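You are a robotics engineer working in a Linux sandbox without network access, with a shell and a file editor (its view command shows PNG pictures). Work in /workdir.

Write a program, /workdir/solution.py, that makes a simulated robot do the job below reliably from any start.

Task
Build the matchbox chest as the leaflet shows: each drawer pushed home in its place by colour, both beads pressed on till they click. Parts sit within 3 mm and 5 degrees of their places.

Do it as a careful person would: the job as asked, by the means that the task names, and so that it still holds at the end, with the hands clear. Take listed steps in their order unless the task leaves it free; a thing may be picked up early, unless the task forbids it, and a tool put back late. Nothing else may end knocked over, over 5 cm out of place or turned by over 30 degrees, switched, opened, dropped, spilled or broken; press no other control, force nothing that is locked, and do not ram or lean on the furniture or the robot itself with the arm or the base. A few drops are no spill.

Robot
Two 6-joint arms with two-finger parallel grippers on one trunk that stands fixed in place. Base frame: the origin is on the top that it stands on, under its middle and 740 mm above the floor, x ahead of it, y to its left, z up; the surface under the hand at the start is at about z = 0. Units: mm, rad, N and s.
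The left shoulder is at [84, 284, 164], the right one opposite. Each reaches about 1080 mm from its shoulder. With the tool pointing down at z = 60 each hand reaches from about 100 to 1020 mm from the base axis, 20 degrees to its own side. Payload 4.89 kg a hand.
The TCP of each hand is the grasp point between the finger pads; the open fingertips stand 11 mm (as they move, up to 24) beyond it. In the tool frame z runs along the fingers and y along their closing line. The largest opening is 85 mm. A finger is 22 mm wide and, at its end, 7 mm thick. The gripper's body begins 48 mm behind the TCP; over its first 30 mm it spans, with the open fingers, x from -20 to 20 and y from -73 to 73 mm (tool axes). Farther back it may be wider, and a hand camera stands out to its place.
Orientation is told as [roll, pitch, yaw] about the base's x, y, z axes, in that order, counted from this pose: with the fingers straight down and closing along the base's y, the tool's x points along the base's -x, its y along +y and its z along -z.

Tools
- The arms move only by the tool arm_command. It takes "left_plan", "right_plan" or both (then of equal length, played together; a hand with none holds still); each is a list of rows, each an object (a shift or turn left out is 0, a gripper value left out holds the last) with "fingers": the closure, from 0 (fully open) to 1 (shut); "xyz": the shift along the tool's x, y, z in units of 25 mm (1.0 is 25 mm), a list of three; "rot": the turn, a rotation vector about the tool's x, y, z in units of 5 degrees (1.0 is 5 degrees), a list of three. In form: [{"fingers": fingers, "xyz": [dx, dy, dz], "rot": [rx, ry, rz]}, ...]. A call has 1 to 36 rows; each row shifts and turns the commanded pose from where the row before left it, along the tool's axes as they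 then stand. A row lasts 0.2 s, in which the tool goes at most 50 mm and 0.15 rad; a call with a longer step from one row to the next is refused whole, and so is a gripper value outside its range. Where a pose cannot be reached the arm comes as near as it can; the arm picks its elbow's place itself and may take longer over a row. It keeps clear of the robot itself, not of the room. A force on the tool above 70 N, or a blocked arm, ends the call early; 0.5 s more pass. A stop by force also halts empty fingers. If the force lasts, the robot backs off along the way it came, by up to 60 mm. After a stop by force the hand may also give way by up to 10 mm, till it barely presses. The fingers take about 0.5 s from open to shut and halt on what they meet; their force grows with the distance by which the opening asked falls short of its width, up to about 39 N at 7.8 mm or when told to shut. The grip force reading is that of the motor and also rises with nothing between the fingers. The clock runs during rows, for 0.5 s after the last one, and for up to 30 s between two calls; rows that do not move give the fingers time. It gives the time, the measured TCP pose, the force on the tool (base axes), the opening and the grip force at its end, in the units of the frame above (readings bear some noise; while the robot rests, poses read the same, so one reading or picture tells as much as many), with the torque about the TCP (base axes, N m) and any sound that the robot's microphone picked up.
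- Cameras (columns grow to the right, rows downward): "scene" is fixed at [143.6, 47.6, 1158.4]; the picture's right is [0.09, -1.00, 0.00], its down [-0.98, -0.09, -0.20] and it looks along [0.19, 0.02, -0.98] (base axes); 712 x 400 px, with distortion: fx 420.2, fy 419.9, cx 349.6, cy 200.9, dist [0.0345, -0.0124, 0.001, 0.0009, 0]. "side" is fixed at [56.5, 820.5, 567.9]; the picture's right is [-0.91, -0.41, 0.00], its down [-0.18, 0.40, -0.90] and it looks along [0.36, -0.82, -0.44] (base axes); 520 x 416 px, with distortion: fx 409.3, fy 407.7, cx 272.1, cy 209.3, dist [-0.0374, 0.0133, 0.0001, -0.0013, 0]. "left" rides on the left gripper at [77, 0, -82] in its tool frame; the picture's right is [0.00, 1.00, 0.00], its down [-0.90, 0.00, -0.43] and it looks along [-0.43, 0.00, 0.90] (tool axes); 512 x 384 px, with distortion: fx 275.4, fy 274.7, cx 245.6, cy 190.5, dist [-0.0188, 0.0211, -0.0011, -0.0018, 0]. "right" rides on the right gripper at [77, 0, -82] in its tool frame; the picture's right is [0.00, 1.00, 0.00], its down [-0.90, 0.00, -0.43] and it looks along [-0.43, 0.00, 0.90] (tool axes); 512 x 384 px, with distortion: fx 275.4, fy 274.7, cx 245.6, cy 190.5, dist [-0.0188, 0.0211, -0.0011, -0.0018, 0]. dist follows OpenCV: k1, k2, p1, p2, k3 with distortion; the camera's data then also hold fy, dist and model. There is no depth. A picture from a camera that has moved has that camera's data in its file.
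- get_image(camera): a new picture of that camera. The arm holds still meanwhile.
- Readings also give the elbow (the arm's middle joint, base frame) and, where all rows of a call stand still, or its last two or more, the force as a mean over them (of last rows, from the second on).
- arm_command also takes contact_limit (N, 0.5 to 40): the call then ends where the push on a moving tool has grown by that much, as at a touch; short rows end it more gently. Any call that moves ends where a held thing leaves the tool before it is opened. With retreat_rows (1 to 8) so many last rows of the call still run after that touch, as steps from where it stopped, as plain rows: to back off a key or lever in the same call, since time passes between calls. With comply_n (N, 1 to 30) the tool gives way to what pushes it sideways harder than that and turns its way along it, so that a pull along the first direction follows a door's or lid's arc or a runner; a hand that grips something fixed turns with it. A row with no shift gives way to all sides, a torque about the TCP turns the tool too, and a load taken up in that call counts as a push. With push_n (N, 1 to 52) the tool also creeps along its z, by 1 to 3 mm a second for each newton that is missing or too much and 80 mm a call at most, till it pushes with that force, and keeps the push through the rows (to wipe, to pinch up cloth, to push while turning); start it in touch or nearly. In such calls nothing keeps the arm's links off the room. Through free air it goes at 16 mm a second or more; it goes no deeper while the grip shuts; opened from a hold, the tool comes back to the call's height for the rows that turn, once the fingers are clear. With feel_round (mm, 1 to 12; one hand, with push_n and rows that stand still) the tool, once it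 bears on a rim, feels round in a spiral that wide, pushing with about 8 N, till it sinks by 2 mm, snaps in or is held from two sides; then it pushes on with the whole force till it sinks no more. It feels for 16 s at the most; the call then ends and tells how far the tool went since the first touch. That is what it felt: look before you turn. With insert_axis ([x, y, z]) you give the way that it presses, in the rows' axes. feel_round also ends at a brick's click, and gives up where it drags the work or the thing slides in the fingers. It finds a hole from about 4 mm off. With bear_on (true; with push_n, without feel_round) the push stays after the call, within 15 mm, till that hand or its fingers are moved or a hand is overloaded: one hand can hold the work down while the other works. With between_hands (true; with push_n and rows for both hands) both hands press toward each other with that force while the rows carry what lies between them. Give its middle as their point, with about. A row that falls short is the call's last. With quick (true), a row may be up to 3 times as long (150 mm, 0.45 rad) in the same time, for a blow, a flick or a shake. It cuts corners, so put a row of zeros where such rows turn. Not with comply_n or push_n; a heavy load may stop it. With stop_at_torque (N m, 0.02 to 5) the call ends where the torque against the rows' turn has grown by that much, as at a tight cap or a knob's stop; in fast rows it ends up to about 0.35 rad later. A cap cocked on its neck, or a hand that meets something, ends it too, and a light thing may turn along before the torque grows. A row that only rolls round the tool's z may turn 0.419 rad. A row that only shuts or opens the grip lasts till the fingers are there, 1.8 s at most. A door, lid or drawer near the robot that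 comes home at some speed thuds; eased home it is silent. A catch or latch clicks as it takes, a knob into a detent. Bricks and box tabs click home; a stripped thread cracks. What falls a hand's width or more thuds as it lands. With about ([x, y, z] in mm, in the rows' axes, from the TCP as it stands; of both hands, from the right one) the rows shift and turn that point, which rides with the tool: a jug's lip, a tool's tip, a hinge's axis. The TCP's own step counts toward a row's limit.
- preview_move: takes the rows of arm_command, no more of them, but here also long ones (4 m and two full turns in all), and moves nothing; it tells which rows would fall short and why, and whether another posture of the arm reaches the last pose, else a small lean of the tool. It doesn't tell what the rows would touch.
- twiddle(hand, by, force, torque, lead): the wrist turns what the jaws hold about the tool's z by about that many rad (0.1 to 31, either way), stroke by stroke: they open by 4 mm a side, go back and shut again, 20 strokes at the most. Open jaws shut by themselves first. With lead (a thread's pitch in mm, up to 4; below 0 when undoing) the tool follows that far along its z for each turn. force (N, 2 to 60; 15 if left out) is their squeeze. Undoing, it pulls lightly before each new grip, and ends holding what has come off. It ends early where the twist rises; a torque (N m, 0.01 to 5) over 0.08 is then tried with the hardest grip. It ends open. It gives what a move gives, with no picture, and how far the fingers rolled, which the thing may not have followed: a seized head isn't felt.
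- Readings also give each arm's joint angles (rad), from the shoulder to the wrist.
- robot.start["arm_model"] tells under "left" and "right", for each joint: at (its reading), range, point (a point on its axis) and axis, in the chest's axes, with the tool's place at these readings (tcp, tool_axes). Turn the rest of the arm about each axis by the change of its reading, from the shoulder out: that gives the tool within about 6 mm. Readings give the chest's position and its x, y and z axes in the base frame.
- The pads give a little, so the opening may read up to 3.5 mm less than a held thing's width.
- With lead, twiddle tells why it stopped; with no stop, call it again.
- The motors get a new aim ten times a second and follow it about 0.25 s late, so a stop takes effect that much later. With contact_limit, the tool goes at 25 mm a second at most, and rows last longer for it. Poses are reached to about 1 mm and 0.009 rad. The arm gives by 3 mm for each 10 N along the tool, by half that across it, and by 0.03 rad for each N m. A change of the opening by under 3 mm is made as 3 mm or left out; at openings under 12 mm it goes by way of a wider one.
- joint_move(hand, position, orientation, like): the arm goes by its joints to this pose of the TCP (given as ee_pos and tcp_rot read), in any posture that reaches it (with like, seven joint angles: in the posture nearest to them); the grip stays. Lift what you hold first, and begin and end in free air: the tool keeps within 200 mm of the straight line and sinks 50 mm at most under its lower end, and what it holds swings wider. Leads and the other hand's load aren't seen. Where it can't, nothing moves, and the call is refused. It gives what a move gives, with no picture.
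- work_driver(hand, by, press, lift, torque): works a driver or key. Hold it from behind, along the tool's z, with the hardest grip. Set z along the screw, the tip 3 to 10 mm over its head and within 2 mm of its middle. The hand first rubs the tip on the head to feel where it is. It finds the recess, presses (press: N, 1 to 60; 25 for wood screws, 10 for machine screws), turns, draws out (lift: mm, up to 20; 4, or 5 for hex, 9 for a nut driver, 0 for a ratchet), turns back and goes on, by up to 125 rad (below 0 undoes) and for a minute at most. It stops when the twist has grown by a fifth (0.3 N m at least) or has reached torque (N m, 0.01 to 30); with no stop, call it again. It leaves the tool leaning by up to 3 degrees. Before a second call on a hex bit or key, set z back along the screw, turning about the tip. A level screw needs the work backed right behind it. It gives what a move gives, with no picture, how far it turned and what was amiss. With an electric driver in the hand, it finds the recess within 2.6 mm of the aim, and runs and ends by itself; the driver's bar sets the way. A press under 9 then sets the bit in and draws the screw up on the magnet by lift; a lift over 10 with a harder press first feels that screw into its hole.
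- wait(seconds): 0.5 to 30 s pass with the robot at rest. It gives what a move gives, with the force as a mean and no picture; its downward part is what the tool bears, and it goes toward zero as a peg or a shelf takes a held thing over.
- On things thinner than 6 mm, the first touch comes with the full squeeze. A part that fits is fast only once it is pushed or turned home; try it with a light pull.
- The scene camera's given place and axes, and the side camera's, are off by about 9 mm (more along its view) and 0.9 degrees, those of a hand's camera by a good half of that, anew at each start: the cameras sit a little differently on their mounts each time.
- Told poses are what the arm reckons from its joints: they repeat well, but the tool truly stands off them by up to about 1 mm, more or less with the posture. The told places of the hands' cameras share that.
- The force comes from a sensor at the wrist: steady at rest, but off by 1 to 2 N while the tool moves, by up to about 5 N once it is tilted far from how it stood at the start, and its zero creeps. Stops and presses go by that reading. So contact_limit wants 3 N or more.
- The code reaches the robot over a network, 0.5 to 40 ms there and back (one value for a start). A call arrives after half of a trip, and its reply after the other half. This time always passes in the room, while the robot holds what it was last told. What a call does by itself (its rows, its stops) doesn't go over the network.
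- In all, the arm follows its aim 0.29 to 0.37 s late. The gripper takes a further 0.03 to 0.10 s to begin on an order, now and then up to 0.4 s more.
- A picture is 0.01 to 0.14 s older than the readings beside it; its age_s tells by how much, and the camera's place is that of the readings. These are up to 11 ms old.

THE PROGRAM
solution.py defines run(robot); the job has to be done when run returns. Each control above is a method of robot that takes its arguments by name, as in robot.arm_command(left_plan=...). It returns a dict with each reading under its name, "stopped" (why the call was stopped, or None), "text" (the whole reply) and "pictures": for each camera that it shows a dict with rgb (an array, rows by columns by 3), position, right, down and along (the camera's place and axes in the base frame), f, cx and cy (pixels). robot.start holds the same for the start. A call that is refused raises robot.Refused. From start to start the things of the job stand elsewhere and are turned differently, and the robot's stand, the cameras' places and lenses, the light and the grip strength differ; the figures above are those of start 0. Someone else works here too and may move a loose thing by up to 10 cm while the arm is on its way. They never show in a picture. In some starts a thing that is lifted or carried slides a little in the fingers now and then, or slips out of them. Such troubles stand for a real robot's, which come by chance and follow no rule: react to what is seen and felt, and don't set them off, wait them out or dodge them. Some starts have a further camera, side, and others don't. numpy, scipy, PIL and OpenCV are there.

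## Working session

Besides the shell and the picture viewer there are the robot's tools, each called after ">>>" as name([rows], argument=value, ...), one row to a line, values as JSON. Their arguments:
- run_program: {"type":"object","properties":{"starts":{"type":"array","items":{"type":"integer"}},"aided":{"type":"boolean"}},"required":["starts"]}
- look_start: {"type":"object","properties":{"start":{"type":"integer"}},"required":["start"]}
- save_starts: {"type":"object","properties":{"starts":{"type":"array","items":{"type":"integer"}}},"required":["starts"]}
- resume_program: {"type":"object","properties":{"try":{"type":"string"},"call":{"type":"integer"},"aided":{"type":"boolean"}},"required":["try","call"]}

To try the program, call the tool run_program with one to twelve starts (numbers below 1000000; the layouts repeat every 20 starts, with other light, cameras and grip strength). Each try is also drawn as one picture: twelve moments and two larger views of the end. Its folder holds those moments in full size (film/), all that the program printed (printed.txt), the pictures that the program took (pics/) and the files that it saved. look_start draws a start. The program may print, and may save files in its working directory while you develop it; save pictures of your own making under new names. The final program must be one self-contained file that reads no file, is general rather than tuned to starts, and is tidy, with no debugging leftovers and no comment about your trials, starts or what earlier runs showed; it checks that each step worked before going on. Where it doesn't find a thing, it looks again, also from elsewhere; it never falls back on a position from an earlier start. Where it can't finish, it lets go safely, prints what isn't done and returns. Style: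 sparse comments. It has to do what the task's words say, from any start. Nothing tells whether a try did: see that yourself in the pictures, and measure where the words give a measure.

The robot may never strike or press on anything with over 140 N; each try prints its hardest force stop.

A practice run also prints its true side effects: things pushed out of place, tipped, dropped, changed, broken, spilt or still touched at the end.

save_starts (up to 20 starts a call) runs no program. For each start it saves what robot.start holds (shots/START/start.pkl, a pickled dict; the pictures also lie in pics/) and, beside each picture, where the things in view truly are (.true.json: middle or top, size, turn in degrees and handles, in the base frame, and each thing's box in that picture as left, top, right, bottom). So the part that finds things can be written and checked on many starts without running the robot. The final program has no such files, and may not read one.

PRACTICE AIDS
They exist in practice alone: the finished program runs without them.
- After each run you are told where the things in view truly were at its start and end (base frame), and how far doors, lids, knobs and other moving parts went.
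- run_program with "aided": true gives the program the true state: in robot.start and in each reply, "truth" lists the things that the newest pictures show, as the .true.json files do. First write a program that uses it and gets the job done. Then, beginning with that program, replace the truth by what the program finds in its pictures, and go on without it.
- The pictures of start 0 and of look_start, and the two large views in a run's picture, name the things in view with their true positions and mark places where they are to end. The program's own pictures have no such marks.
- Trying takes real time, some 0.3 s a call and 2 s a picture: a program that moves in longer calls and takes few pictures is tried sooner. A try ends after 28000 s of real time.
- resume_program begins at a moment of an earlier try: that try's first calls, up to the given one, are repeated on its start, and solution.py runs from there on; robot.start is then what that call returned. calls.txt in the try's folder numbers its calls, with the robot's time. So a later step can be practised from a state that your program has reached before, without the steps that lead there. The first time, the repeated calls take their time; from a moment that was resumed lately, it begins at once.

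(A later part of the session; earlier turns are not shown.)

```bash
cd /workdir && cat src/g_task.py src/z_dev.py
```

```text
# ---------------------------------------------------------------- the job

LENS = np.array([77.0, 0, -82])
SURVEY = ((338, 200, 320, 0, -20, 0), (338, -50, 320, 0, -20, 0), (298, 50, 272, -80, -15, 0), (366, 18, 185, -85, 5, 0),
          (385, -83, 190, -40, -20, 0), (291, -30, 170, 0, 22, 0), (340, -99, 175, 0, 0, 20), (339, 59, 175, 0, 0, -20),
          (385, -57, 190, 40, -20, 0), (362, -97, 185, 80, 5, 0), (327, 100, 270, 70, -15, 0), (318, 230, 230, 0, 0, 0))


def aimed(eye, target, yaw):
    """Tool pose that has the camera at eye and the target just under the fingertips in its picture."""
    d = (target - eye) @ turn("z", yaw)[:3, :3] / norm(target - eye)
    T = tool_pose((0, 0, 0), yaw, np.degrees(np.arcsin(d[0])) - 18, np.degrees(np.arctan2(d[1], -d[2])))
    T[:3, 3] = eye - apply(T, LENS)
    return T


class Builder:
    def __init__(self, robot):
        self.robot = robot
        self.world = World()
        self.left, self.right = self.arms = [Arm(robot, side, self.world) for side in ("left", "right")]
        self.inspected = None
        world, self.seats = self.world, []
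        base = Seat("plinth", [], None, None)
        base.part = world.plinth
        storeys = [Seat(f"storey {k + 1}", world.storeys, base, shift(z=12 + 27 * k)) for k in range(3)]
        top = Seat("top", [world.top], base, shift(z=93))
        beads = [Seat(f"{side} bead", world.beads, base, shift(0, y, 102)) for side, y in (("left", POST_Y), ("right", -POST_Y))]
        drawers = [Seat(f"{colour} drawer of {storey.name}", [d for d in world.drawers if d.colour == colour], storey, shift(-0.8, y, 2.5))
                   for storey, row in zip(storeys, LEAFLET_ROWS) for colour, y in zip(row, (BAY_Y, -BAY_Y))]
        self.seats = [*storeys, top, *beads, Seat("crest", [world.crest], top, shift(18, 0, 1)), *drawers]

    def use(self, arm):
        for other in self.arms:
            if other is not arm:
                other.park()
        return arm

    def nearest(self, point):
        """Both arms, the one on the point's side first."""
        return self.arms if point[1] > self.world.board[1, 3] + 60 else self.arms[::-1]

    # ---- looking

    def tour(self, arm):
        self.use(arm).fingers(85)
        views = []
        for x, y, z, yaw, lean, roll in SURVEY:
            if arm.go(tool_pose((x, arm.sign * (y + 90) - 90, z), arm.sign * yaw, lean, arm.sign * roll)):
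                views.append(arm.picture())
        return views

    def survey(self):
        world = self.world
        for arm in self.arms:
            arm.move(shift(min(0, 380 - arm.T[0, 3])) @ arm.T)
        views, cloud = [], []
        for arm in (self.right, self.left):
            views.append(self.tour(arm))
            cloud.append(calibrate(arm.camera, views[-1]))
            dbg('cal', arm.side, arm.camera.correction[:3, 3].round(1), len(cloud[-1]))  #DEV
        views = views[0] + views[1]
        if not world.find(world.plinth, views) and not world.find(world.plinth, self.tour(self.right)):
            raise Trouble("the plinth is not to be seen")
        world.lay_out(np.vstack(cloud))
        for part in world.loose:
            world.find(part, views)
            dbg('found', part)  #DEV

    def look(self, arm, target, azimuth, elevation, distance):
        """A picture of the target from that side, if the hand can get there."""
        eye = target + distance * turn("yz", (-elevation, azimuth))[:3, 0]
        now = tool_angles(arm.T)[0]

        def effort(T):
            yaw, lean, roll = tool_angles(T)
            return np.hypot(lean, roll) + 0.12 * abs(wrap(yaw - now))

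        poses = sorted((aimed(eye, target, yaw) for yaw in range(0, 360, 30)), key=effort)
        for T in [T for T in poses if arm.clearance(T) > 15 and T[2, 3] < 350][:3]:
            if arm.go(T):
                return arm.picture()
        return None

    def search(self, part, near=None):
        """Find a part anew: from above where it was, then everywhere."""
        world, part.T = self.world, None
        if near is not None:
            arm = self.use(self.nearest(near)[0])
            arm.fingers(85)
            target = np.array([np.clip(near[0], 200, 440), near[1], 20])
            views = [self.look(arm, target, azimuth, 66, 340) for azimuth in (180, 90, 0, -90)]
            if world.find(part, [view for view in views if view]):
                return True
        views = self.tour(self.left) + self.tour(self.right)
        for part.tumbled in (part.tumbled, True):
            if world.find(part, views):
                return True
        return False

    def strays(self, views):
        """Loose parts that should show in the views and don't."""
        lost = []
        for part in self.world.others():
            others = self.world.others(part)
            near = [v for v in views if not part.placed and norm(v.eye[:3, 3] - part.middle) < 300
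                    and len(visible_edges(part, part.T, v, others)[0]) > (20 if part.shape is BEAD else 50)]
            if near and fit(part, part.T, near, others, (3, 1.5), (2, 2, 2, 3, 3, 3))[1] < 0.25:
                lost.append(part)
        return lost

    def examine(self, arm, part):
        """Look at a part closely from several sides, to know just how it lies; False if it is gone."""
        world, shape = self.world, part.shape
        elevation, distance = {BEAD: (52, 150), STOREY: (50, 220), TOP: (62, 220)}.get(shape, (60, 190))
        facing = heading(part.T) if shape is not BEAD else 0
        self.use(arm).fingers(85)
        views = []
        for extra, azimuth in product((0, 14), (180, 0, 90, -90) if shape is not BEAD else (0, 180, 90, -90)):
            view = self.look(arm, part.middle, facing + azimuth, elevation + extra, distance + 4 * extra)
            views += [view] if view else []
            if len(views) >= (4 if shape is BEAD else 2):
                if shape is CREST or len(views) > 4 or abs(evidence(part, part.T, views, world.others(part))) > 0.25 or shape is BEAD:
                    break
        if not views:
            raise Trouble(f"the {part.name} can't be looked at")
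        if shape is BEAD:
            guesses = [world.rest(shape, part.middle[:2], turned, world.others(part)) for turns in shape.rests for turned in turns]
        else:
            up = "xyz"[np.argmax(abs(part.T[2, :3]))]
            turns = [turn(up, angle) for angle in range(0, 360, {DRAWER: 90, CREST: 360}.get(shape, 180))]
            if part.tumbled and shape is DRAWER:
                turns += [turned @ turn("x", 180) for turned in turns]
            guesses = [part.T @ shift(*shape.middle) @ turned @ shift(*-shape.middle) for turned in turns]
        score, T = world.best_of(part, guesses, views)
        found = score > (0.4 if shape is CREST else FOUND)
        if found:
            part.T = self.level_bead(part, T, views) if shape is BEAD else T
        dbg('examined', part, round(score, 2), len(views))  #DEV
        lost = [other for other in self.strays(views) if other is not part] + [part] * (not found)
        self.recover(lost)
        return not lost

    def recover(self, lost):
        places = [part.middle for part in lost]
        for part in lost:
            dbg('lost', part)  #DEV
            part.T = None
        for part, place in zip(lost, places):
            self.search(part, place)
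            dbg('found again', part)  #DEV

    def level_bead(self, part, T, views):
        """The bead's pose on one of the faces on which it can rest, with its y axis level."""
        axis = T[:3, 2]
        tip = min((0, 90, 139, 180), key=lambda tip: abs(tip - np.degrees(np.arccos(axis[2]))))
        yaw = np.degrees(np.arctan2(axis[1], axis[0])) if 0 < tip < 180 else 0
        T = shift(*apply(T, BEAD.middle)) @ turn("yz", (tip, yaw)) @ shift(*-BEAD.middle)
        return fit(part, T, views, self.world.others(part), (1.5, 1), (3, 3, 3, 0.01, 0.01, 0.01))[0]

    def inspect(self, arm, tool, seat):
        """Measure the chest anew from both sides of a seat, with the hand turned as it will work there."""
        target = apply(seat.home, {STOREY: 20 * Z, DRAWER: -27 * X}.get(seat.pool[0].shape, 0 * Z))
        self.use(arm).fingers(85)
        views = []
        for side in (-70, 70, 0):
            for distance in (150, 180, 210, 250):
                T = pose((0, 0, 0), tool[:3, :3])
                T[:3, 3] = target - apply(T, LENS + distance * np.array([-0.33, 0, 0.94]) + side * distance / 180 * Y)
                if arm.clearance(T) > 15 and arm.go(T):
                    views.append(arm.picture())
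                    break
        self.inspected = arm, tool, seat, views
        return views

    def refit(self, views, seat, level=True):
        """Fit the chest as a whole, then the part that bears the seat, which has some play."""
        world, support = self.world, seat.support.part

        def carry(moved, T):
            moved.T = T
            for other in self.seats:
                if other.part and other.part is not moved:
                    other.part.T = other.home

        carry(world.plinth, world.plinth.T)
        T, share = fit(world.plinth, world.plinth.T, views, world.others(), (3, 1.5, 1), (2, 2, 1, 0.01, 0.01, 1), world.stack()[1:])
        dbg('chest', T[:3, 3].round(2), round(heading(T), 2), round(share, 2))  #DEV
        if share > 0.25:
            carry(world.plinth, shift(*T[:3, 3]) @ turn("z", heading(T)))
            T, share = fit(support, support.T, views, world.others(), (1.5, 1), (0.15, 0.15, 0.01, 0.01, 0.01, 0.1))
            dbg('support', (T - support.T)[:3, 3].round(2), round(heading(T), 2), round(share, 2))  #DEV
            if level:
                T[2, 3] += BOARD_TOP - world.plinth.T[2, 3]
                world.plinth.T[2, 3] = BOARD_TOP
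                carry(support, T)

    def shortfall(self, seat, part, views):
        """How far the part is seen to be from home, along its way in; None if it isn't on that way."""
        fitting, home, others = FITTINGS[part.shape], seat.home, self.world.others(part)
        probe = Part(part.name, KNOB_ALONE, None, home) if part.shape is DRAWER else part
        give = np.where(fitting.way, 10, 0.3 if part.shape is DRAWER else 1).tolist() + [0.01 if part.shape is DRAWER else 2] * 3
        for short in np.arange(0, self.entry(seat), 7):
            T, share = fit(probe, home @ shift(*-short * fitting.way), views, others, (4, 2, 1), give)
            offset = (inv(home) @ T)[:3, 3]
            dbg('verify', part.name, short, offset.round(2), round(gap(T, home)[1], 1), round(share, 2))  #DEV
            if share > 0.4 and norm(np.cross(offset, fitting.way)) < 3:
                return -offset @ fitting.way
        return None

    def entry(self, seat):
        """Distance from home at which a part is just clear of its seat."""
        return FITTINGS[seat.pool[0].shape].entry or POST_TOP - seat.offset[2, 3] + 5

    # ---- planning

    def takes(self, arm, part):
        """Grips, the best first, with which the hand fits round the part as it lies."""
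        options = []
        for spin, grip in product(range(0, 180, 30) if part.shape is BEAD else (0,), GRIPS[part.shape]):
            start = part.T @ turn("z", spin) if spin else part.T
            tool = start @ grip.tool
            lean = np.degrees(np.arccos(np.clip(-tool[2, 2], -1, 1)))
            if lean < 52 and abs(tool[2, 1]) < 0.45:
                twist = abs(arm.stop(tool)[3] - arm.azimuth(tool))
                cost = grip.cost + max(0, lean - 25) / 5 + twist / 300
                options += [(cost + k, start, grip, grip.width + spare) for k, spare in enumerate((14, 8)) if twist < 168]
        for _, start, grip, opening in sorted(options, key=lambda option: option[0]):
            if all(arm.clearance(start @ grip.tool @ shift(z=-back), opening) > 2.4 for back in (0, 12, 28, 45)):
                yield start, grip, opening

    def release(self, arm, part, home, tool, width):
        """How far short of home the hand has to let go; None if it can't put the part in."""
        fitting = FITTINGS[part.shape]
        for short in fitting.releases:
            T = home @ shift(*-short * fitting.way) @ tool
            if T[2, 2] < 0.05 and min(arm.clearance(T, opening, part) for opening in (width, width + 9)) > 2.2:
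                return short
        return None

    def reaches(self, arm, *tools):
        """Can the arm come down to each of these poses in turn?"""
        stops = [arm.stop(shift(z=max(0, 200 - arm.T[2, 3])) @ arm.T)]
        for tool in tools:
            hover = tool @ shift(z=-45)
            high = arm.stop(shift(z=max(0, 150 - hover[2, 3])) @ hover)
            stops += [*roundabout(stops[-1], high)[1:], *(arm.stop(T) for T in (hover, tool @ shift(z=3), hover)), high]
        return arm.in_reach(stops[:-3])

    def direct(self, arm, part, seat, previews=12):
        """A plan to take the part straight to its seat."""
        fitting, home = FITTINGS[part.shape], seat.home
        for start, grip, opening in self.takes(arm, part):
            goals = sorted((home @ turn("z", spin) for spin in fitting.spins),
                           key=lambda goal: abs(tool_angles(goal @ grip.tool)[0] + 60 * arm.sign * (grip.tool[2, 2] > -0.6)))
            tools = []
            for goal in goals:
                short = self.release(arm, part, goal, grip.tool, grip.width)
                if short is not None:
                    tools.append((goal, goal @ shift(*-short * fitting.way) @ grip.tool))
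            if tools and self.reaches(arm, start @ grip.tool):
                for goal, tool in tools:
                    if self.reaches(arm, start @ grip.tool, tool):
                        return Plan(arm, start, grip, opening, inv(home) @ goal)
            previews -= bool(tools)
            if not previews:
                break
        return None

    def free_spot(self, arm, part):
        """The place on the board, in easy reach, that is farthest from all else."""
        world = self.world
        spots = apply(world.board, list(product(range(-125, 31, 10), range(-330, 331, 10), (0,))))
        spots = spots[norm(spots[:, :2] - BASES[arm.side], axis=1) > 330]
        things = world.others(part) + world.fixed[3:]
        room = np.min([np.min(norm(spots[:, None, :2] - apply(t.T, t.shape.skin[::3])[:, :2], axis=2), 1) - 40 * t.placed for t in things], 0)
        return spots[np.argmax(np.minimum(room, 130) - 0.03 * norm(spots - part.middle, axis=1)), :2]

    def staged(self, arm, part, seat):
        """A plan to put the part down where, or turned so that, it is better to take."""
        world, shape = self.world, part.shape
        spot = self.free_spot(arm, part)
        takes = list(self.takes(arm, part))
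        unreached = set()
        for tipped in (shift(), turn("y", 90), turn("y", -90), turn("x", 90), turn("x", -90)):
            if tipped[2, 2] < 1 and part.T[2, 2] > -0.5:
                break
            yaws = (0, 30, -30, 60, -60, 90, -90) + (135, -135, 180) * bool(tipped[2, 2] < 1 or shape is BEAD)
            goals = [world.rest(shape, spot, turn("z", yaw) @ tipped) for yaw in yaws]
            for k, (start, grip, opening) in enumerate(takes):
                for goal in goals:
                    tool = goal @ grip.tool
                    if k in unreached or len(unreached) > 25 or tool[2, 2] > -0.6 or abs(tool[2, 1]) > 0.1:
                        continue
                    if min(arm.clearance(tool, o, part) for o in (grip.width, opening)) < 2.4:
                        continue
                    if not self.reaches(arm, start @ grip.tool):
                        unreached.add(k)
                    elif self.reaches(arm, start @ grip.tool, tool):
                        return Plan(arm, start, grip, opening, goal)
        return None

    # ---- handling

    def pick(self, part, plan):
        """Take the part; False if it has been moved meanwhile."""
        arm, grip, world = self.use(plan.arm), plan.grip, self.world
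        part.T = plan.start
        arm.fingers(85)
        arm.travel(part.T @ grip.tool @ shift(z=-45))
        view = arm.picture()
        turning = 0.3 if part.shape is BEAD else 1.0
        T, share = fit(part, part.T, [view], world.others(part), (5, 2, 1), (1.5, 1.5, 0.7, 0.5 * turning, 0.5 * turning, 2 * turning))
        dbg('hover', part.name, (T - part.T)[:3, 3].round(2), np.round(gap(T, part.T), 2), round(share, 2))  #DEV
        lost = [other for other in self.strays([view]) if other is not part]
        if lost or share < 0.35:
            self.recover(lost + [part] * (share < 0.35))
            return False
        if T[2, 2] > 0.999 and abs(T[2, 3] - BOARD_TOP) < 1.5 and part.shape is not CREST:
            T = shift(*T[:2, 3], BOARD_TOP) @ turn("z", heading(T))
        part.T = T
        tool = T @ grip.tool
        arm.fingers(plan.opening)
        arm.move(tool @ shift(z=-30))
        arm.feel(tool[:3, 3] - arm.aim[:3, 3], 5)
        miss = apply(inv(arm.T), tool[:3, 3])
        dbg('down', miss.round(2), arm.force)  #DEV
        if norm(miss) < 2.5 and arm.grab(part, shift(miss[0], 0, miss[2]) @ inv(grip.tool), grip.width):
            arm.move(shift(z=35) @ arm.T)
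            return True
        dbg('not gripped', arm.opening)  #DEV
        arm.fingers(plan.opening)
        arm.move(arm.T @ shift(z=-50))
        return False

    def look_in_hand(self, arm):
        """See whether the part has slid between the fingers, and how."""
        part, view = arm.held, arm.picture()
        closing = abs(arm.hold[1, :3]) > 0.7
        give = np.r_[np.where(closing, 0.5, 3), np.where(closing, 3, 0.3)]
        if part.shape is BEAD:
            give = np.r_[np.where(abs(part.T[2, :3]) > 0.7, 3, 0.01), 0.01, 0.01, 0.01]
        T, share = fit(part, part.T, [view], (), (7, 3, 1.5, 1), give)
        d = inv(part.T) @ T  #DEV
        dbg('in hand', part.name, (apply(d, part.shape.middle) - part.shape.middle).round(2), np.degrees(turn_between(np.eye(4), d)).round(2), round(share, 2))  #DEV
        if share > (0.15 if part.shape is BEAD else 0.3) and max(gap(T, part.T)) > 1:
            arm.hold, part.T = inv(arm.T) @ T, T

    def withdraw(self, arm, spare=4.5):
        arm.let_go(min(85, arm.opening + 2 * spare + 1))
        arm.move(arm.T @ shift(z=-45))

    def put_down(self, arm, goal):
        arm.travel(shift(z=25) @ goal @ inv(arm.hold))
        self.look_in_hand(arm)
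        arm.move(shift(z=10) @ goal @ inv(arm.hold))
        arm.feel(-12 * Z, 4)
        self.withdraw(arm)

    def insert(self, arm, part, seat, spin):
        """Bring the held part to its seat and slide it in as far as the fingers allow."""
        fitting, entry, home = FITTINGS[part.shape], self.entry(seat), seat.home @ spin
        way, across = seat.home[:3, :3] @ fitting.way, np.cross(fitting.way, Y)
        arm.travel(shift(*-way * (entry + 14)) @ home @ inv(arm.hold))
        for nudge in NUDGES:
            if nudge == (0, 0):
                self.look_in_hand(arm)
            held, arm.held = arm.held, None
            short = self.release(arm, part, home, inv(arm.hold), arm.width)
            arm.held = held
            short = fitting.releases[-1] if short is None else short
            aside = np.multiply(nudge, fitting.steps) @ (across, Y) + 1.0 * Z * (part.shape is DRAWER)
            arm.settle(shift(*aside - way * entry) @ home @ inv(arm.hold), way)
            if part.shape is DRAWER:
                idle = arm.idle_force()
                if not arm.push(way * 8, idle):
                    arm.feel(way * (entry - short - 8), 4)
            else:
                arm.feel(way * (entry - short + 1.5), 7)
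            left = (home - part.T)[:3, 3] @ way
            dbg('insert', part.name, nudge, 'left', round(left, 2), 'short', short, (part.T - home)[:3, 3].round(2), arm.force)  #DEV
            if left < short + (4 if part.shape is BEAD else 2.5):
                return True
            arm.move(shift(*-way * (entry + 4 - left)) @ arm.T)
        return False

    def press(self, arm, seat, part, forces):
        """Press a part down with the shut fingertips; tells whether it clicked."""
        top = apply(part.T, {TOP: (-12, 0, 9)}.get(part.shape, part.shape.corners[:, 2].max() * Z))
        above = tool_pose(top + (tip_length(0) + 25) * Z, 0)
        arm.travel(above)
        arm.fingers(0)
        arm.move(shift(z=-13) @ above)
        arm.feel(-(top[2] - seat.home[2, 3] - part.shape.corners[:, 2].max() + 15) * Z, 6)
        dbg('touch', arm.T[2, 3] - tip_length(0) - top[2], arm.force)  #DEV
        clicked = False
        for force in forces:
            heard = arm.command([{}] * 6, push_n=force)["text"]
            dbg('press', force, arm.T[2, 3] - tip_length(0) - top[2], arm.force)  #DEV
            clicked = "snap" in heard or "click" in heard
            if clicked:
                break
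        arm.move(shift(z=35) @ arm.T)
        return clicked

    def push_drawer(self, arm, seat, part):
        """Push the knob with the shut fingers, bit by bit, till the drawer bears against the chest."""
        way = seat.home[:3, 0]
        pushing = seat.home @ tool_pose((-37.3, 0, 10), 0, 10) @ shift(11, 0, 5 - tip_length(0))
        out = (seat.home - part.T)[:3, 3] @ way
        arm.travel(shift(*-way * (out + 18) + 30 * Z) @ pushing)
        arm.fingers(0)
        arm.move(shift(*-way * (out + 8)) @ pushing)
        idle = arm.idle_force()
        for stop in (*range(int(out) // 10 * 10, 0, -10), 2, -1, -2, -3):
            if arm.push(way * ((pushing - arm.aim)[:3, 3] @ way - stop), idle):
                break
        dbg('pushed', (arm.T - pushing)[:3, 3].round(2), arm.force)  #DEV
        arm.move(shift(*-way * 15) @ arm.T)

    def finish(self, arm, seat, part, tool):
        """Drive the part home and look that it is; False if it isn't in its seat."""
        clicked = part.shape is not BEAD
        for attempt in range(4):
            if part.shape is DRAWER:
                self.push_drawer(arm, seat, part)
            elif not clicked:
                clicked = self.press(arm, seat, part, (25, 38, 50))
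            elif attempt:
                self.press(arm, seat, part, (6 + 5 * attempt,))
            seat.part = part
            views = self.inspect(arm, tool, seat)
            self.refit(views, seat, level=False)
            short = self.shortfall(seat, part, views)
            if short is None:
                break
            part.T = seat.home @ shift(*-short * FITTINGS[part.shape].way)
            if short < 1.8 and clicked:
                return True
        seat.part = None
        return False

    def plan(self, part, seat):
        """The best plan for the part, and whether it leads straight to the seat."""
        for planner, arm in product((self.direct, self.staged), self.nearest(part.middle)):
            plan = planner(self.use(arm), part, seat)
            if plan:
                return plan, planner == self.direct
        raise Trouble(f"no grip is free on the {part.name}")

    def install(self, part, seat):
        """One go at putting the part in its seat."""
        if part.T is None and not self.search(part):
            raise Trouble(f"a {part.name} is not to be seen")
        if not self.examine(self.nearest(part.middle)[0], part):
            return
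        plan, direct = self.plan(part, seat)
        arm = plan.arm
        if not direct:
            dbg('staging', arm.side, tool_angles(plan.start @ plan.grip.tool).round(), tool_angles(plan.goal @ plan.grip.tool).round(), plan.goal[:3, 3].round())  #DEV
            if self.pick(part, plan):
                self.put_down(arm, plan.goal)
            return
        tool = seat.home @ plan.goal @ plan.grip.tool
        dbg('plan', arm.side, 'cost', round(plan.grip.cost, 1), plan.opening, tool_angles(plan.start @ plan.grip.tool).round(), tool_angles(tool).round())  #DEV
        last = self.inspected
        fresh = last and last[0] is arm and gap(last[1], tool)[1] < 25 and gap(last[2].home, seat.home)[0] < 60
        self.refit(last[3] if fresh else self.inspect(arm, tool, seat), seat)
        if not self.pick(part, plan):
            return
        self.inspected = None
        if not self.insert(arm, part, seat, plan.goal):
            raise Trouble(f"the {part.name} doesn't go in")
        self.withdraw(arm)
        part.placed = True
        if not self.finish(arm, seat, part, tool_pose((0, 0, 0), 0) if part.shape is BEAD else tool):
            part.placed, part.tumbled = False, True
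            self.recover([part])

    def effort(self, part):
        if part.T is None:
            return 40 + 10 * part.failures
        take = next(self.takes(self.nearest(part.middle)[0], part), None)
        return 10 * part.failures + (take[1].cost if take else 30)

    def free_hands(self):
        for arm in self.arms:
            if arm.held:
                part = arm.held
                self.put_down(arm, self.world.rest(part.shape, self.free_spot(arm, part), shift()))

    def fill(self, seat):
        for _ in range(8):
            part = min((part for part in seat.pool if not part.placed), key=self.effort)
            try:
                self.install(part, seat)
            except Dropped as trouble:
                print(trouble)
                self.recover([part])
            except Trouble as trouble:
                print(trouble)
                dbg('TROUBLE', trouble)  #DEV
                part.failures += 1
                self.free_hands()
            if seat.part:
                return True
        return False

    def build(self):
        self.survey()
        for seat in self.seats:
            if checkpoint(self, seat): continue  #DEV
            if not self.fill(seat):
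                raise Trouble(seat.name)
        for arm in self.arms:
            arm.park()


def run(robot):
    Builder(robot).build()


import pickle, traceback, time, os
DEV = dict(log=[], calls=0, truth={}, b=None, t=0, lines=[])
def dbg(*a):
    out = []
    for x in a:
        if isinstance(x, Part):
            if x.T is None: x = f'{x.name} None'
            else:
                c = apply(x.T, (x.shape.corners.min(0) + x.shape.corners.max(0)) / 2)
                x = f"{x.name} {c.round(1)} y{wrap(heading(x.T) - 90):.0f} t{np.degrees(np.arccos(np.clip(x.T[2, 2], -1, 1))):.0f}"
        out.append(str(x).replace('np.float64', '').replace('\n', ' / '))
    DEV['lines'].append(f"[{DEV['calls']} {DEV['t']:.0f}s p{len(DEV['log'])}] " + ' '.join(out))
class Spy:
    def __init__(s, r): s.r = r; s.start = r.start; s.Refused = r.Refused
    def __getattr__(s, name):
        def call(**k):
            o = getattr(s.r, name)(**k); DEV['calls'] += 1; DEV['t'] = o.get('time_s', DEV['t'])
            for l in o['text'].split('\n'):
                if 'heard' in l: dbg('HEARD', l[:120])
            if o.get('stopped') and 'as much as was asked' not in o['stopped']: dbg('STOPPED', o['stopped'][:160])
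            if name == 'get_image':
                b = DEV['b']; arm = [a for a in b.arms if a.side == k['camera']][0]
                p = dict(o['pictures'][arm.side]); p['rgb'] = cv2.imencode('.webp', p['rgb'], [cv2.IMWRITE_WEBP_QUALITY, 101])[1]
                DEV['log'].append(dict(pic=p, cam=arm.side, T=arm.T, opening=arm.width + 2 if arm.held else arm.opening, held=b.world.loose.index(arm.held) if arm.held else None,
                    parts=[(None if q.T is None else q.T.copy(), q.placed) for q in [b.world.plinth] + b.world.loose], truth=o.get('truth'), call=DEV['calls']))
            return o
        return call
RESUME = None
def checkpoint(b, seat):
    DEV['step'] = DEV.get('step', -1) + 1
    if RESUME and DEV['step'] < RESUME['step']: return True
    dbg('=====', DEV['step'], seat.name); w = b.world
    DEV.setdefault('checks', {})[DEV['step']] = dict(step=DEV['step'], call=DEV['calls'], cams=[(a.camera.correction, a.camera.cast) for a in b.arms], board=w.board, leaflet=w.leaflet,
        parts=[(q.T, q.placed, q.tumbled) for q in [w.plinth] + w.loose], seats=[w.loose.index(s.part) if s.part else None for s in b.seats])
_survey = Builder.survey
def _resume(b):
    if not RESUME: return _survey(b)
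    w = b.world
    for a, (c, k) in zip(b.arms, RESUME['cams']): a.camera.correction, a.camera.cast = c, k
    w.plinth.T = RESUME['board']; w.lay_out(np.zeros((0, 3))); w.leaflet = RESUME['leaflet']
    for q, x in zip([w.plinth] + w.loose, RESUME['parts']): q.T, q.placed, q.tumbled = x
    for s, i in zip(b.seats, RESUME['seats']): s.part = None if i is None else w.loose[i]
Builder.survey = _resume
_init = Builder.__init__
def _new(s, r): _init(s, r); DEV['b'] = s
Builder.__init__ = _new
_run = run
def run(robot):
    t0 = time.process_time()
    try: _run(Spy(robot))
    except Exception: dbg('CRASH', traceback.format_exc()[-900:]); print(DEV['lines'][-1][-200:])
    dbg('cpu', round(time.process_time() - t0))
    open('dbg.txt', 'w').write('\n'.join(DEV['lines']) + '\n')
    pickle.dump(DEV.get('checks'), open('checks.pkl', 'wb'))
    pickle.dump(dict(log=DEV['log'], cams={a.side: (a.camera.correction, a.camera.cast) for a in DEV['b'].arms}), open('log.pkl', 'wb'))
```

```bash
cd /workdir && cat show.sh rs.py x.sh dev.py mont.py tr.py t12.py t14.py; ls runs; ls runs/016* | head -40
```

```text
#!/bin/bash
# brief digest of runs
for r in "$@"; do for d in /workdir/runs/$r*; do echo "## $(basename $d)"; grep -a "DROP\|TROUBLE\|CRASH\|lost\|again\|STOPPED\|staging\|not gripped\|cpu\|None\|HEARD.*\(thud\|crack\)\|insert.*(-\?[12], \|insert.*, -\?[12])" $d/dbg.txt | cut -c1-${W:-170}; done; done
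import pickle,sys,glob,os
run=glob.glob(f'/workdir/runs/{sys.argv[1]}*')[0];c=pickle.load(open(run+'/checks.pkl','rb'))[int(sys.argv[2])]
os.system('./mk.sh');open('solution.py','a').write(f"\nRESUME = pickle.loads({pickle.dumps(c)!r})\n"+(open(sys.argv[3]).read() if len(sys.argv)>3 else ''));print(os.path.basename(run),'call',c['call'])
#!/bin/bash
cd /workdir; cat src/[a-g]_*.py src/z_dev.py $1 > solution.py; python3 -c "import solution"
import pickle,glob,os,sys,time
exec(''.join(open(f'/workdir/src/{n}.py').read() for n in ('a_geo','b_parts','c_vision','d_world','e_arm','f_grips','g_task')))
def dbg(*a):pass
from mont import mont
SH={'storey':(STOREY,'wood'),'top':(TOP,'brown'),'crest':(CREST,'warm'),'bead':(BEAD,'yellow'),'drawer':(DRAWER,None),'plinth':(PLINTH,'brown')}
def load(run,recal=False):
    L=pickle.load(open(run+'/log.pkl','rb'));cams={n:Camera() for n in('left','right')};V=[]
    for o in L:
        v=View(o['pictures'][o['cam']],cams[o['cam']],o['T'],o['opening']);v.tag=o['tag'];v.side=o['cam'];v.thing=o.get('thing');V.append(v)
    f=run+'/cal2.pkl'
    if recal or not os.path.exists(f):
        out={}
        for n,c in cams.items():
            pts=calibrate(c,[v for v in V if v.side==n and v.tag=='cal']);out[n]=(c.correction,c.cast,pts)
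        pickle.dump(out,open(f,'wb'))
    out=pickle.load(open(f,'rb'))
    for n,c in cams.items():c.correction,c.cast,c.cloud=out[n]
    return V,cams
def truth_part(t,V):
    k=t['name'].split()[-1];sh,col=SH[k];c=(sh.corners.min(0)+sh.corners.max(0))/2
    T=shift(*t['centre'])@turn('z',t['yaw']+90)@shift(*-c)
    p=Part(k,sh,col);p.T=T;p.tilt=t['tilt']
    if col is None:
        sc={c:sum(float(sample(v.signal(c),v.project(p.middle[None,None])[0])[0,0]) for v in V) for c in('red','green','blue')};p.colour=max(sc,key=sc.get)
    return p
def draw(p,T,v,others=(),k=3,pad=14,size=None,reach=1):
    ch,ow=visible_edges(p,T,v,others);px=v.project(apply(T,p.shape.corners))[0]
    lo=np.maximum(px.min(0)-pad,0).astype(int);hi=np.minimum(px.max(0)+pad,[511,383]).astype(int)
    if size:k=size/max(hi-lo)
    im=cv2.resize(np.ascontiguousarray(v.rgb[lo[1]:hi[1],lo[0]:hi[0],::-1]),None,fx=k,fy=k,interpolation=cv2.INTER_CUBIC)
    if len(ch):
        off,con,g=measure_edges(p,T,v,ch,ow,reach);q=v.project(apply(T,p.shape.point[ch]))[0]
        for a,o,c in zip(q,off,con):
            cv2.circle(im,tuple((((a-lo+.5)*k-.5)*4).round().astype(int)),5,(255,0,255) if c<.15 else (0,255,0) if abs(o)<.7 else (0,0,255),-1,cv2.LINE_AA,2)
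    return np.ascontiguousarray(im[::-1,::-1])
RUNS=sorted(glob.glob('/workdir/runs/00[89]*'))
def rect(v,T,o,ex,ey,ru,rv,k=6,grid=10,gain=1):
    u,w=np.meshgrid(np.arange(ru[0],ru[1],1/k),np.arange(rv[0],rv[1],1/k))
    P=apply(T,np.array(o,float)+u[...,None]*np.array(ex,float)+w[...,None]*np.array(ey,float))
    im=cv2.remap(v.rgb[...,::-1].copy(),v.project(P)[0].astype(np.float32),None,cv2.INTER_CUBIC)
    im=np.clip(im*float(gain),0,255).astype(np.uint8)
    for a in range(int(np.ceil(ru[0]/grid))*grid,int(ru[1]),grid):
        x=int(round((a-ru[0])*k));cv2.putText(im,str(a),(x-8,10),0,.35,(255,255,0),1)
        for b in range(int(np.ceil(rv[0]/grid))*grid,int(rv[1]),grid):
            cv2.drawMarker(im,(x,int(round((b-rv[0])*k))),(255,255,0),cv2.MARKER_CROSS,4,1)
    for b in range(int(np.ceil(rv[0]/grid))*grid,int(rv[1]),grid):cv2.putText(im,str(b),(0,int((b-rv[0])*k)+3),0,.35,(255,255,0),1)
    return im
def load2(run):
    run=glob.glob(f'/workdir/runs/{run}*')[0] if not run.startswith('/') else run
    D=pickle.load(open(run+'/log.pkl','rb'));cams={}
    for n,(c,k) in D['cams'].items():cams[n]=Camera();cams[n].correction,cams[n].cast=c,k
    V=[]
    for o in D['log']:
        p=dict(o['pic']);p['rgb']=cv2.imdecode(p['rgb'],1)
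        v=View(p,cams[o['cam']],o['T'],o['opening']);v.o=o;v.side=o['cam'];V.append(v)
    return V,cams
def world_at(v):
    W=World()
    for q,(T,pl) in zip([W.plinth]+W.loose,v.o['parts']):q.T,q.placed=T,pl
    if W.plinth.T is not None:W.lay_out(np.zeros((0,3)))
    return W
def full(v,W=None,k=1):
    im=cv2.resize(np.ascontiguousarray(v.rgb[...,::-1]),None,fx=k,fy=k,interpolation=cv2.INTER_CUBIC)
    for p in (W.others() if W else ()):
        ch,ow=visible_edges(p,p.T,v,W.others(p))
        for a in v.project(apply(p.T,p.shape.point[ch]))[0]:cv2.circle(im,tuple((((a+.5)*k-.5)*4).round().astype(int)),3,(255,0,255),-1,cv2.LINE_AA,2)
    return np.ascontiguousarray(im[::-1,::-1])
import sys,pickle,cv2,numpy as np
def mont(ims,cols,out):
    H=max(i.shape[0] for i in ims);W=max(i.shape[1] for i in ims)
    ims=[cv2.copyMakeBorder(i,0,H-i.shape[0],0,W-i.shape[1],0) for i in ims]
    while len(ims)%cols: ims.append(np.zeros_like(ims[0]))
    cv2.imwrite(out,np.vstack([np.hstack(ims[i:i+cols]) for i in range(0,len(ims),cols)]))
if __name__=='__main__':
    L=pickle.load(open(sys.argv[1]+'/log.pkl','rb'));sc=float(sys.argv[2]);cols=int(sys.argv[3])
    ims=[]
    for k in sys.argv[4:]:
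        o=L[int(k)];im=o['pictures'][o['cam']]['rgb'][::-1,::-1,::-1]
        im=cv2.resize(np.ascontiguousarray(im),None,fx=sc,fy=sc,interpolation=cv2.INTER_CUBIC)
        cv2.putText(im,f"{k} {o['tag']}",(4,im.shape[0]-6),0,.5,(0,255,255),1);ims.append(im)
    mont(ims,cols,'v/m.png')
from dev import *
def centre(p):return apply(p.T,(p.shape.corners.min(0)+p.shape.corners.max(0))/2)
def truth_of(v,p):
    key=p.name.split()[-1];c=centre(p)
    ts=[t for t in v.o['truth'] or [] if t['name'].endswith(key)]
    return min(ts,key=lambda t:norm(np.array(t['centre'])-c)) if ts else None
if __name__=='__main__':
    V,c=load2(sys.argv[1])
    print(V[30].o['truth'][0])
    for i in range(int(sys.argv[2]),int(sys.argv[3])):
        v=V[i];W=world_at(v);out=[]
        for p in [W.plinth]+([W.loose[v.o['held']]] if v.o['held'] is not None else []):
            t=truth_of(v,p)
            if t:out.append(f"{p.name} true {t['centre']} {t['yaw']} est {centre(p).round(1)} {heading(p.T)-90:.1f}")
        print(i,v.T if 0 else v.tool[:3,3],*out)
from dev import *
import dev
L=[]
dev.dbg=lambda *a:L.append(a)
sets=[(r,) for r in RUNS]+[('011',)]
for (run,) in sets[int(sys.argv[1])::2]:
    if run in RUNS:
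        V,cams=load(run);C=[v for v in V if v.tag=='cal']
    else:
        V,cams=load2(run);C=V[:24]
    W=World();t0=time.time();W.find(W.plinth,C);W.lay_out(np.zeros((0,3)));out=[]
    for p in W.loose:
        L.clear();W.find(p,C);out.append(p.name[:2]+':'+('' if p.T is not None else 'NONE')+'/'.join(f'{l[2][0]*100:.0f}' for l in L))
    print(run[-7:],' '.join(out),round(time.time()-t0),flush=True)
from dev import *
src=open('src/c_vision.py').read();a=src.index('def calibrate');b=src.index('def in_sight')
f=src[a:b].replace("    return points[abs(miss) < 0.5]","    return pairs,triangulate,x,correction,told")
exec(f)
np.set_printoptions(linewidth=200,suppress=True)
for run in ['015','016_start1','016_start2','016_start4','016_start6'][int(sys.argv[1])::2]:
  V,c=load2(run)
  for side,vs in (('right',V[:12]),('left',V[12:24])):
    H=[v for v in V if v.side==side and v.o['held'] is not None and v.o['held']<10][:8]
    if not H:continue
    pairs,tri,x0,corr,told=calibrate(c[side],vs)
    m,P,d=tri(x0,pairs);pairs=pairs[(d>100)&(P[:,2]>-60)&(P[:,2]<300)&(abs(m)<5)];told0=told.copy()
    def per(x):
        for i in range(12):told[i]=shift(*told0[i,:3,3])@corr(x[6+6*i:12+6*i]*[1,1,1,.25,.25,.25])@pose(R=told0[i,:3,:3])
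        return tri(x[:6],pairs)[0]
    res=[x0]
    for prior in(3,.3):
        x=np.r_[x0,np.zeros(72)];pr=np.r_[np.full(6,1e-3),prior*np.ones(72)]
        for scale in np.geomspace(3,.4,6):
            m=per(x);J=np.stack([(per(x+e)-m)/.01 for e in .01*np.eye(len(x))],1);w=1/(1+(m/scale)**2)**2
            x=x-np.linalg.solve(J.T@(J*w[:,None])+np.diag(pr),J.T@(w*m)+pr*x)
        res.append(x[:6])
    for x in res:
        c[side].correction=corr(x);e=[]
        for v in H:
            W=world_at(v);p=W.loose[v.o['held']];T,s=fit(p,p.T,[v],(),(2,1.5,1),(3,3,3,1,1,1));e.append(apply(inv(v.tool),apply(T,p.shape.middle))[1])
        print(run,side,x.round(2),np.round(np.mean(e),2),np.round(e,1),flush=True)
002_start0
003_start0
004_start0
005_start0
006_start0
007_start0
008_start12
008_start3
009_start10
009_start15
009_start17
009_start5
009_start7
009_start9
010_start0
011_start0
012_start0
013_start0
014_start0
015_start0
016_start1
016_start2
016_start4
016_start6
runs/016_start1:
calls.txt
checks.pkl
dbg.txt
film
film.png
log.pkl
pics
printed.txt
solution.py

runs/016_start2:
calls.txt
checks.pkl
dbg.txt
film
film.png
log.pkl
pics
printed.txt
solution.py

runs/016_start4:
calls.txt
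checks.pkl
dbg.txt
film
film.png
log.pkl
pics
printed.txt
solution.py

runs/016_start6:
calls.txt
checks.pkl
dbg.txt
film
film.png
log.pkl
```

View /workdir/start0/pics/000_scene.png

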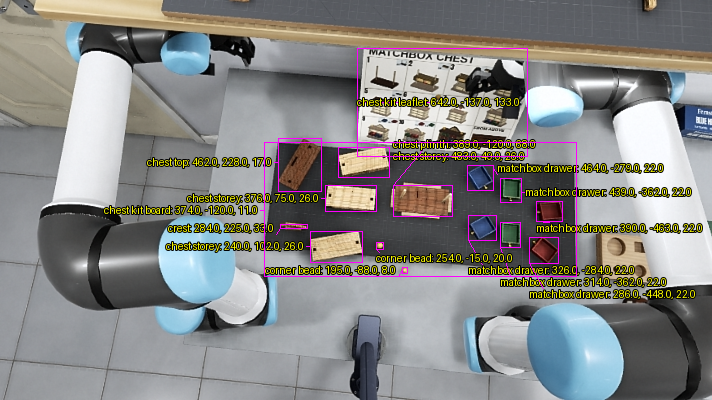

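```bash
cd /workdir && W=200 ./show.sh 016 | head -90; cat runs/016_start1/dbg.txt | cut -c1-170 | head -150
```

```text
## 016_start1
[114 134s p31] insert storey (1, 0) left 100.67 short 0 [  1.3   -0.32 100.67] [-1.1  0.3  1.8]
[118 140s p31] insert storey (-1, 0) left 100.47 short 0 [ -1.1   -0.27 100.47] [0.  1.4 1.4]
[124 153s p31] insert storey (0, 1) left 0.47 short 0 [0.02 1.83 0.47] [0.  0.9 1.9]
[147 179s p37] CRASH Traceback (most recent call last): /   File "solution.py", line 1493, in run /     try: _run(Spy(robot)) /          ~~~~^^^^^^^^^^^^ /   File "solution.py", line 1441, in run /   
[147 179s p37] cpu 16
## 016_start2
[78 82s p24] found red drawer None
[115 145s p31] insert storey (1, 0) left 100.26 short 0 [  0.98  -0.24 100.26] [-0.3  0.   1.4]
[119 155s p31] insert storey (-1, 0) left 1.26 short 0 [-0.34  1.16  1.26] [1.7 1.5 3.9]
[624 710s p108] staging right [  0. -15.  -0.] [ -0. -15.   0.] [384. 130.  12.]
[911 1072s p164] TROUBLE a red drawer is not to be seen
[987 1152s p188] TROUBLE a red drawer is not to be seen
[1063 1236s p212] TROUBLE a red drawer is not to be seen
[1139 1322s p236] TROUBLE a red drawer is not to be seen
[1215 1406s p260] TROUBLE a red drawer is not to be seen
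[1291 1492s p284] TROUBLE a red drawer is not to be seen
[1367 1577s p308] TROUBLE a red drawer is not to be seen
[1443 1662s p332] TROUBLE a red drawer is not to be seen
[1443 1662s p332] CRASH Traceback (most recent call last): /   File "solution.py", line 1493, in run /     try: _run(Spy(robot)) /          ~~~~^^^^^^^^^^^^ /   File "solution.py", line 1441, in run /
[1443 1662s p332] cpu 138
## 016_start4
[78 79s p24] found red drawer None
[128 148s p31] insert storey (1, 0) left 98.43 short 0 [ 0.74  0.8  98.43] [-0.4  0.4  0.5]
[132 153s p31] insert storey (-1, 0) left 98.24 short 0 [-0.93 -0.34 98.24] [-0.2  1.1 -0.8]
[136 163s p31] insert storey (0, 1) left 0.13 short 0 [0.24 2.07 0.13] [-0.5 -0.2  0.5]
[165 196s p37] STOPPED stopped in row 3 (left hand): the held thing left the tool; the commanded pose is now the measured one
[165 196s p37] DROP storey [375.8  75.3  61.4] y-90 t0 49.2 stopped in row 3 (left hand): the held thing left the tool; the commanded pose is now the measured one
[165 196s p37] lost storey [375.8  75.3  61.4] y-90 t0
[179 219s p41] found again storey [376.7  75.   25.1] y-90 t0
[415 501s p83] insert bead (1, 0) left 9.97 short 2 [0.51 0.33 9.97] [0.1 0.3 0.3]
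[421 508s p83] insert bead (-1, 0) left 9.87 short 2 [-0.27  0.6   9.87] [0.6 0.5 0.4]
[427 516s p83] insert bead (0, 1) left 9.47 short 2 [-0.2   0.22  9.47] [0.3 0.1 0.4]
[431 521s p83] insert bead (0, -1) left 1.67 short 2 [ 0.48 -1.21  1.67] [ 0.6 -3.7  2.3]
[571 688s p106] lost blue drawer [383.6 -92.6  36.2] y-90 t0
[660 786s p134] found again blue drawer None
[695 843s p138] insert blue drawer (1, 0) left 39.58 short 22 [-39.58   0.13   2.35] [-1.6  0.3  0.6]
[702 852s p138] insert blue drawer (-1, 0) left 39.51 short 22 [-39.51   0.47  -0.19] [-1.2  0.   0.1]
[709 862s p138] insert blue drawer (0, 1) left 39.54 short 22 [-39.54   1.26   1.29] [-2.1 -0.3 -0.4]
[716 872s p138] insert blue drawer (0, -1) left 39.64 short 22 [-39.64  -0.24   0.59] [-1.7 -0.6  0.2]
[731 891s p139] insert blue drawer (1, 1) left 39.46 short 22 [-39.46   0.61   1.79] [-2.   0.1  0. ]
[744 908s p139] insert blue drawer (-1, -1) left 39.49 short 22 [-39.49  -1.1   -0.35] [-1.9 -0.6 -0.1]
[751 917s p139] insert blue drawer (1, -1) left 39.66 short 22 [-39.66  -0.49   1.99] [-1.8 -0.2  0. ]
[758 927s p139] insert blue drawer (-1, 1) left 39.62 short 22 [-39.62   0.75  -0.37] [-0.9 -0.6 -0.2]
[773 946s p140] insert blue drawer (2, 0) left 39.52 short 22 [-39.52   0.39   2.93] [-1.4 -0.1  0.6]
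[780 956s p140] insert blue drawer (-2, 0) left 39.36 short 22 [-39.36   0.16  -1.51] [-2.2  0.1 -0.3]
[791 971s p140] insert blue drawer (0, 2) left 39.54 short 22 [-39.53   2.02   0.61] [-2.2 -0.5 -0.5]
[800 983s p140] insert blue drawer (0, -2) left 39.64 short 22 [-39.64  -1.75   0.51] [-1.  -0.4  0.1]
[801 984s p140] TROUBLE the blue drawer doesn't go in
[852 1052s p148] insert blue drawer (1, 0) left 39.69 short 22 [-39.69   0.16   1.75] [-2.4 -0.4 -1.6]
[863 1066s p148] insert blue drawer (-1, 0) left 39.69 short 22 [-39.69   0.4   -0.85] [-2.2  0.  -1.8]
[870 1076s p148] insert blue drawer (0, 1) left 39.69 short 22 [-39.69   0.45   0.95] [-1.8 -0.1 -1.5]
[877 1085s p148] insert blue drawer (0, -1) left 39.85 short 22 [-39.85  -0.35   0.58] [-1.6  0.4 -1.3]
[896 1109s p149] insert blue drawer (1, 1) left 39.88 short 22 [-39.87   0.76   2.06] [-1.7 -0.5 -1.6]
[903 1120s p149] insert blue drawer (-1, -1) left 39.83 short 22 [-39.83  -0.45  -0.69] [-1.9 -0.1 -0.9]
[910 1130s p149] insert blue drawer (1, -1) left 39.73 short 22 [-39.73  -0.45   1.91] [-1.5 -0.4 -1.7]
[923 1146s p149] insert blue drawer (-1, 1) left 39.97 short 22 [-39.97   0.89  -0.53] [-1.9  0.  -1.5]
[940 1168s p150] insert blue drawer (2, 0) left 39.9 short 22 [-39.9    0.6    3.14] [-2.2  0.3 -1. ]
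[947 1177s p150] insert blue drawer (-2, 0) left 39.82 short 22 [-39.82   0.06  -1.68] [-1.9  0.1 -1.2]
[954 1187s p150] insert blue drawer (0, 2) left 39.79 short 22 [-39.78   1.27   1.25] [-2.1  0.3 -1.4]
[961 1198s p150] insert blue drawer (0, -2) left 39.92 short 22 [-39.93  -1.12   0.31] [-1.8  0.2 -1.3]
[962 1199s p150] TROUBLE the blue drawer doesn't go in
[1012 1262s p158] insert blue drawer (1, 0) left 39.51 short 22 [-39.51   0.08   1.94] [-1.6 -0.2 -1.1]
[1019 1271s p158] insert blue drawer (-1, 0) left 39.81 short 22 [-39.81   0.08  -0.76] [-1.7  0.  -1.2]
[1032 1288s p158] insert blue drawer (0, 1) left 39.73 short 22 [-39.73   0.58   0.83] [-1.1  0.2 -0.9]
[1041 1300s p158] insert blue drawer (0, -1) left 39.81 short 22 [-39.81  -0.28   0.44] [-1.6  0.1 -1.1]
[1058 1321s p159] insert blue drawer (1, 1) left 39.81 short 22 [-39.81   1.05   2.04] [-1.7  0.1 -0.9]
[1065 1330s p159] insert blue drawer (-1, -1) left 39.71 short 22 [-39.71  -0.76  -0.95] [-2.4  0.3 -1. ]
[1074 1342s p159] insert blue drawer (1, -1) left 39.71 short 22 [-39.71  -0.66   2.05] [-1.5 -0.4 -1.4]
[1081 1352s p159] insert blue drawer (-1, 1) left 39.61 short 22 [-39.61   0.94  -0.25] [-1.9  0.3 -1.6]
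[1100 1376s p160] insert blue drawer (2, 0) left 39.71 short 22 [-39.71   0.04   2.55] [-1.7  0.3 -1.2]
[1107 1385s p160] insert blue drawer (-2, 0) left 39.54 short 22 [-39.54   0.31  -1.68] [-1.4  0.5 -1.3]
[1114 1395s p160] insert blue drawer (0, 2) left 39.54 short 22 [-39.54   1.61   0.32] [-1.1 -0.3 -0.9]
[1121 1404s p160] insert blue drawer (0, -2) left 39.73 short 22 [-39.73  -1.36   1.13] [-1.7  0.8 -1.4]
[1122 1405s p160] TROUBLE the blue drawer doesn't go in
[1124 1407s p160] STOPPED stopped in row 6 (left hand): the held thing left the tool; the commanded pose is now the measured one
[1124 1407s p160] DROP blue drawer [342.4 -12.7 130.6] y-90 t0 37.2 stopped in row 6 (left hand): the held thing left the tool; the commanded pose is now the measured one
[1124 1407s p160] CRASH ^^^^^ /   File "solution.py", line 1425, in fill /     self.free_hands() /     ~~~~~~~~~~~~~~~^^ /   File "solution.py", line 1411, in free_hands /     self.put_down(arm, self.
[1124 1407s p160] cpu 47
## 016_start6
[198 215s p47] CRASH Traceback (most recent call last): /   File "solution.py", line 1493, in run /     try: _run(Spy(robot)) /          ~~~~^^^^^^^^^^^^ /   File "solution.py", line 1441, in run /   
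[198 215s p47] cpu 17
[40 42s p12] cal right [-1.1  2.7 -1.7] 1481
[78 82s p24] cal left [ 0.9  2.3 -5.5] 2045
[78 82s p24] best plinth [(0.69)]
[78 82s p24] best plinth [(0.2)]
[78 82s p24] best plinth [(0.25)]
[78 82s p24] best storey [(0.92), (0.73)]
[78 82s p24] found storey [376.5  75.3  25.9] y-90 t1
[78 82s p24] best storey [(0.89), (0.76)]
[78 82s p24] found storey [248.5  40.5  25.6] y38 t0
[78 82s p24] best storey [(0.29), (0.25)]
[78 82s p24] best storey [(0.3), (-0.1)]
[78 82s p24] best storey [(0.17), (0.16)]
[78 82s p24] best storey [(0.97), (0.45)]
[78 82s p24] found storey [493.4  41.3  25.8] y94 t1
[78 82s p24] best top [(1.04), (0.54)]
[78 82s p24] found top [391.2 260.3  16.5] y-88 t0
[78 82s p24] best blue drawer [(0.81), (0.56), (0.17), (0.1)]
[78 82s p24] found blue drawer [ 314.6 -269.9   21.2] y-90 t0
[78 82s p24] best green drawer [(0.79), (0.52), (0.22), (0.18)]
[78 82s p24] found green drawer [ 315.9 -386.2   20.6] y88 t0
[78 82s p24] best red drawer [(0.61), (0.5), (0.22), (0.14)]
[78 82s p24] best red drawer [(0.59), (0.52), (0.28), (0.23)]
[78 82s p24] found red drawer [ 409.8 -426.4   21.1] y95 t1
[78 82s p24] best blue drawer [(0.79), (0.49), (0.2), (0.12)]
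[78 82s p24] found blue drawer [ 476.3 -287.8   21.6] y-156 t1
[78 82s p24] best green drawer [(0.85), (0.54), (0.28), (0.24)]
[78 82s p24] found green drawer [ 439.3 -362.    21.3] y-90 t0
[78 82s p24] best red drawer [(0.59), (0.52), (0.28), (0.23)]
[78 82s p24] found red drawer [ 340.6 -520.    21. ] y77 t1
[78 82s p24] best bead [(0.81)]
[78 82s p24] found bead [ 293.7 -196.8   20.8] y-90 t0
[78 82s p24] best bead [(0.85)]
[78 82s p24] found bead [ 190.3 -123.9    6.9] y-90 t0
[78 82s p24] best crest [(0.54)]
[78 82s p24] found crest [284.3 225.5  32.9] y-90 t0
[78 82s p24] ===== 0 storey 1
[84 101s p26] best storey [(0.85), (0.52)]
[84 101s p26] examined storey [376.3  75.2  26. ] y-90 t0 0.85 2
[86 101s p26] plan left cost 0.0 72 [-90.  -0.  -0.] [-90.  -0.  -0.]
[95 110s p29] chest [ 389.85 -119.76   12.13] -0.11 0.62
[95 110s p29] support [ 0.    0.06 -0.  ] -0.09 0.64
[98 113s p30] hover storey [ 0.37 -0.    0.12] [0.39 0.07] 0.97
[101 118s p30] down [ 0.04  0.08 -0.56] [1.  0.9 0.2]
[107 125s p31] in hand storey [0.61 2.45 0.15] [-0.27  0.   -0.27] 0.78
[109 128s p31] settle 0 [-0.1  0.1  0.4] 0.31
[110 129s p31] insert storey (0, 0) left 100.65 short 0 [ 2.9000e-01 -6.0000e-02  1.0065e+02] [-0.4  1.1  1.7]
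[113 133s p31] settle 0 [-0.1  0.1 -0. ] 0.31
[114 134s p31] insert storey (1, 0) left 100.67 short 0 [  1.3   -0.32 100.67] [-1.1  0.3  1.8]
[117 138s p31] settle 0 [-0.1  0.2 -0.2] 0.28
[118 140s p31] insert storey (-1, 0) left 100.47 short 0 [ -1.1   -0.27 100.47] [0.  1.4 1.4]
[123 146s p31] settle 1 [-0.1  0.4 -0.2] 0.44
[124 153s p31] insert storey (0, 1) left 0.47 short 0 [0.02 1.83 0.47] [0.  0.9 1.9]
[136 163s p34] chest [ 389.45 -120.18   12.43] -0.4 0.6
[136 163s p34] support [-0.03  0.24 -0.  ] -0.37 0.45
[136 163s p34] verify storey 0.0 [ 0.11 -0.18  0.05] 0.3 0.84
[136 163s p34] ===== 1 storey 2
[142 174s p36] best storey [(0.93), (0.55)]
[142 174s p36] examined storey [248.5  40.3  25.7] y38 t0 0.93 2
[144 174s p36] plan left cost 0.0 72 [38.  0. -0.] [-90.  -0.   0.]
[144 174s p36] chest [ 389.45 -120.18   12.45] -0.4 0.6
[144 174s p36] support [-0.03  0.24 -0.  ] -0.37 0.45
[147 179s p37] hover storey [-0.22  0.28 -0.02] [0.35 0.66] 0.01
[147 179s p37] CRASH Traceback (most recent call last): /   File "solution.py", line 1493, in run /     try: _run(Spy(robot)) /          ~~~~^^^^^^^^^^^^ /   File "soluti
[147 179s p37] cpu 16
```

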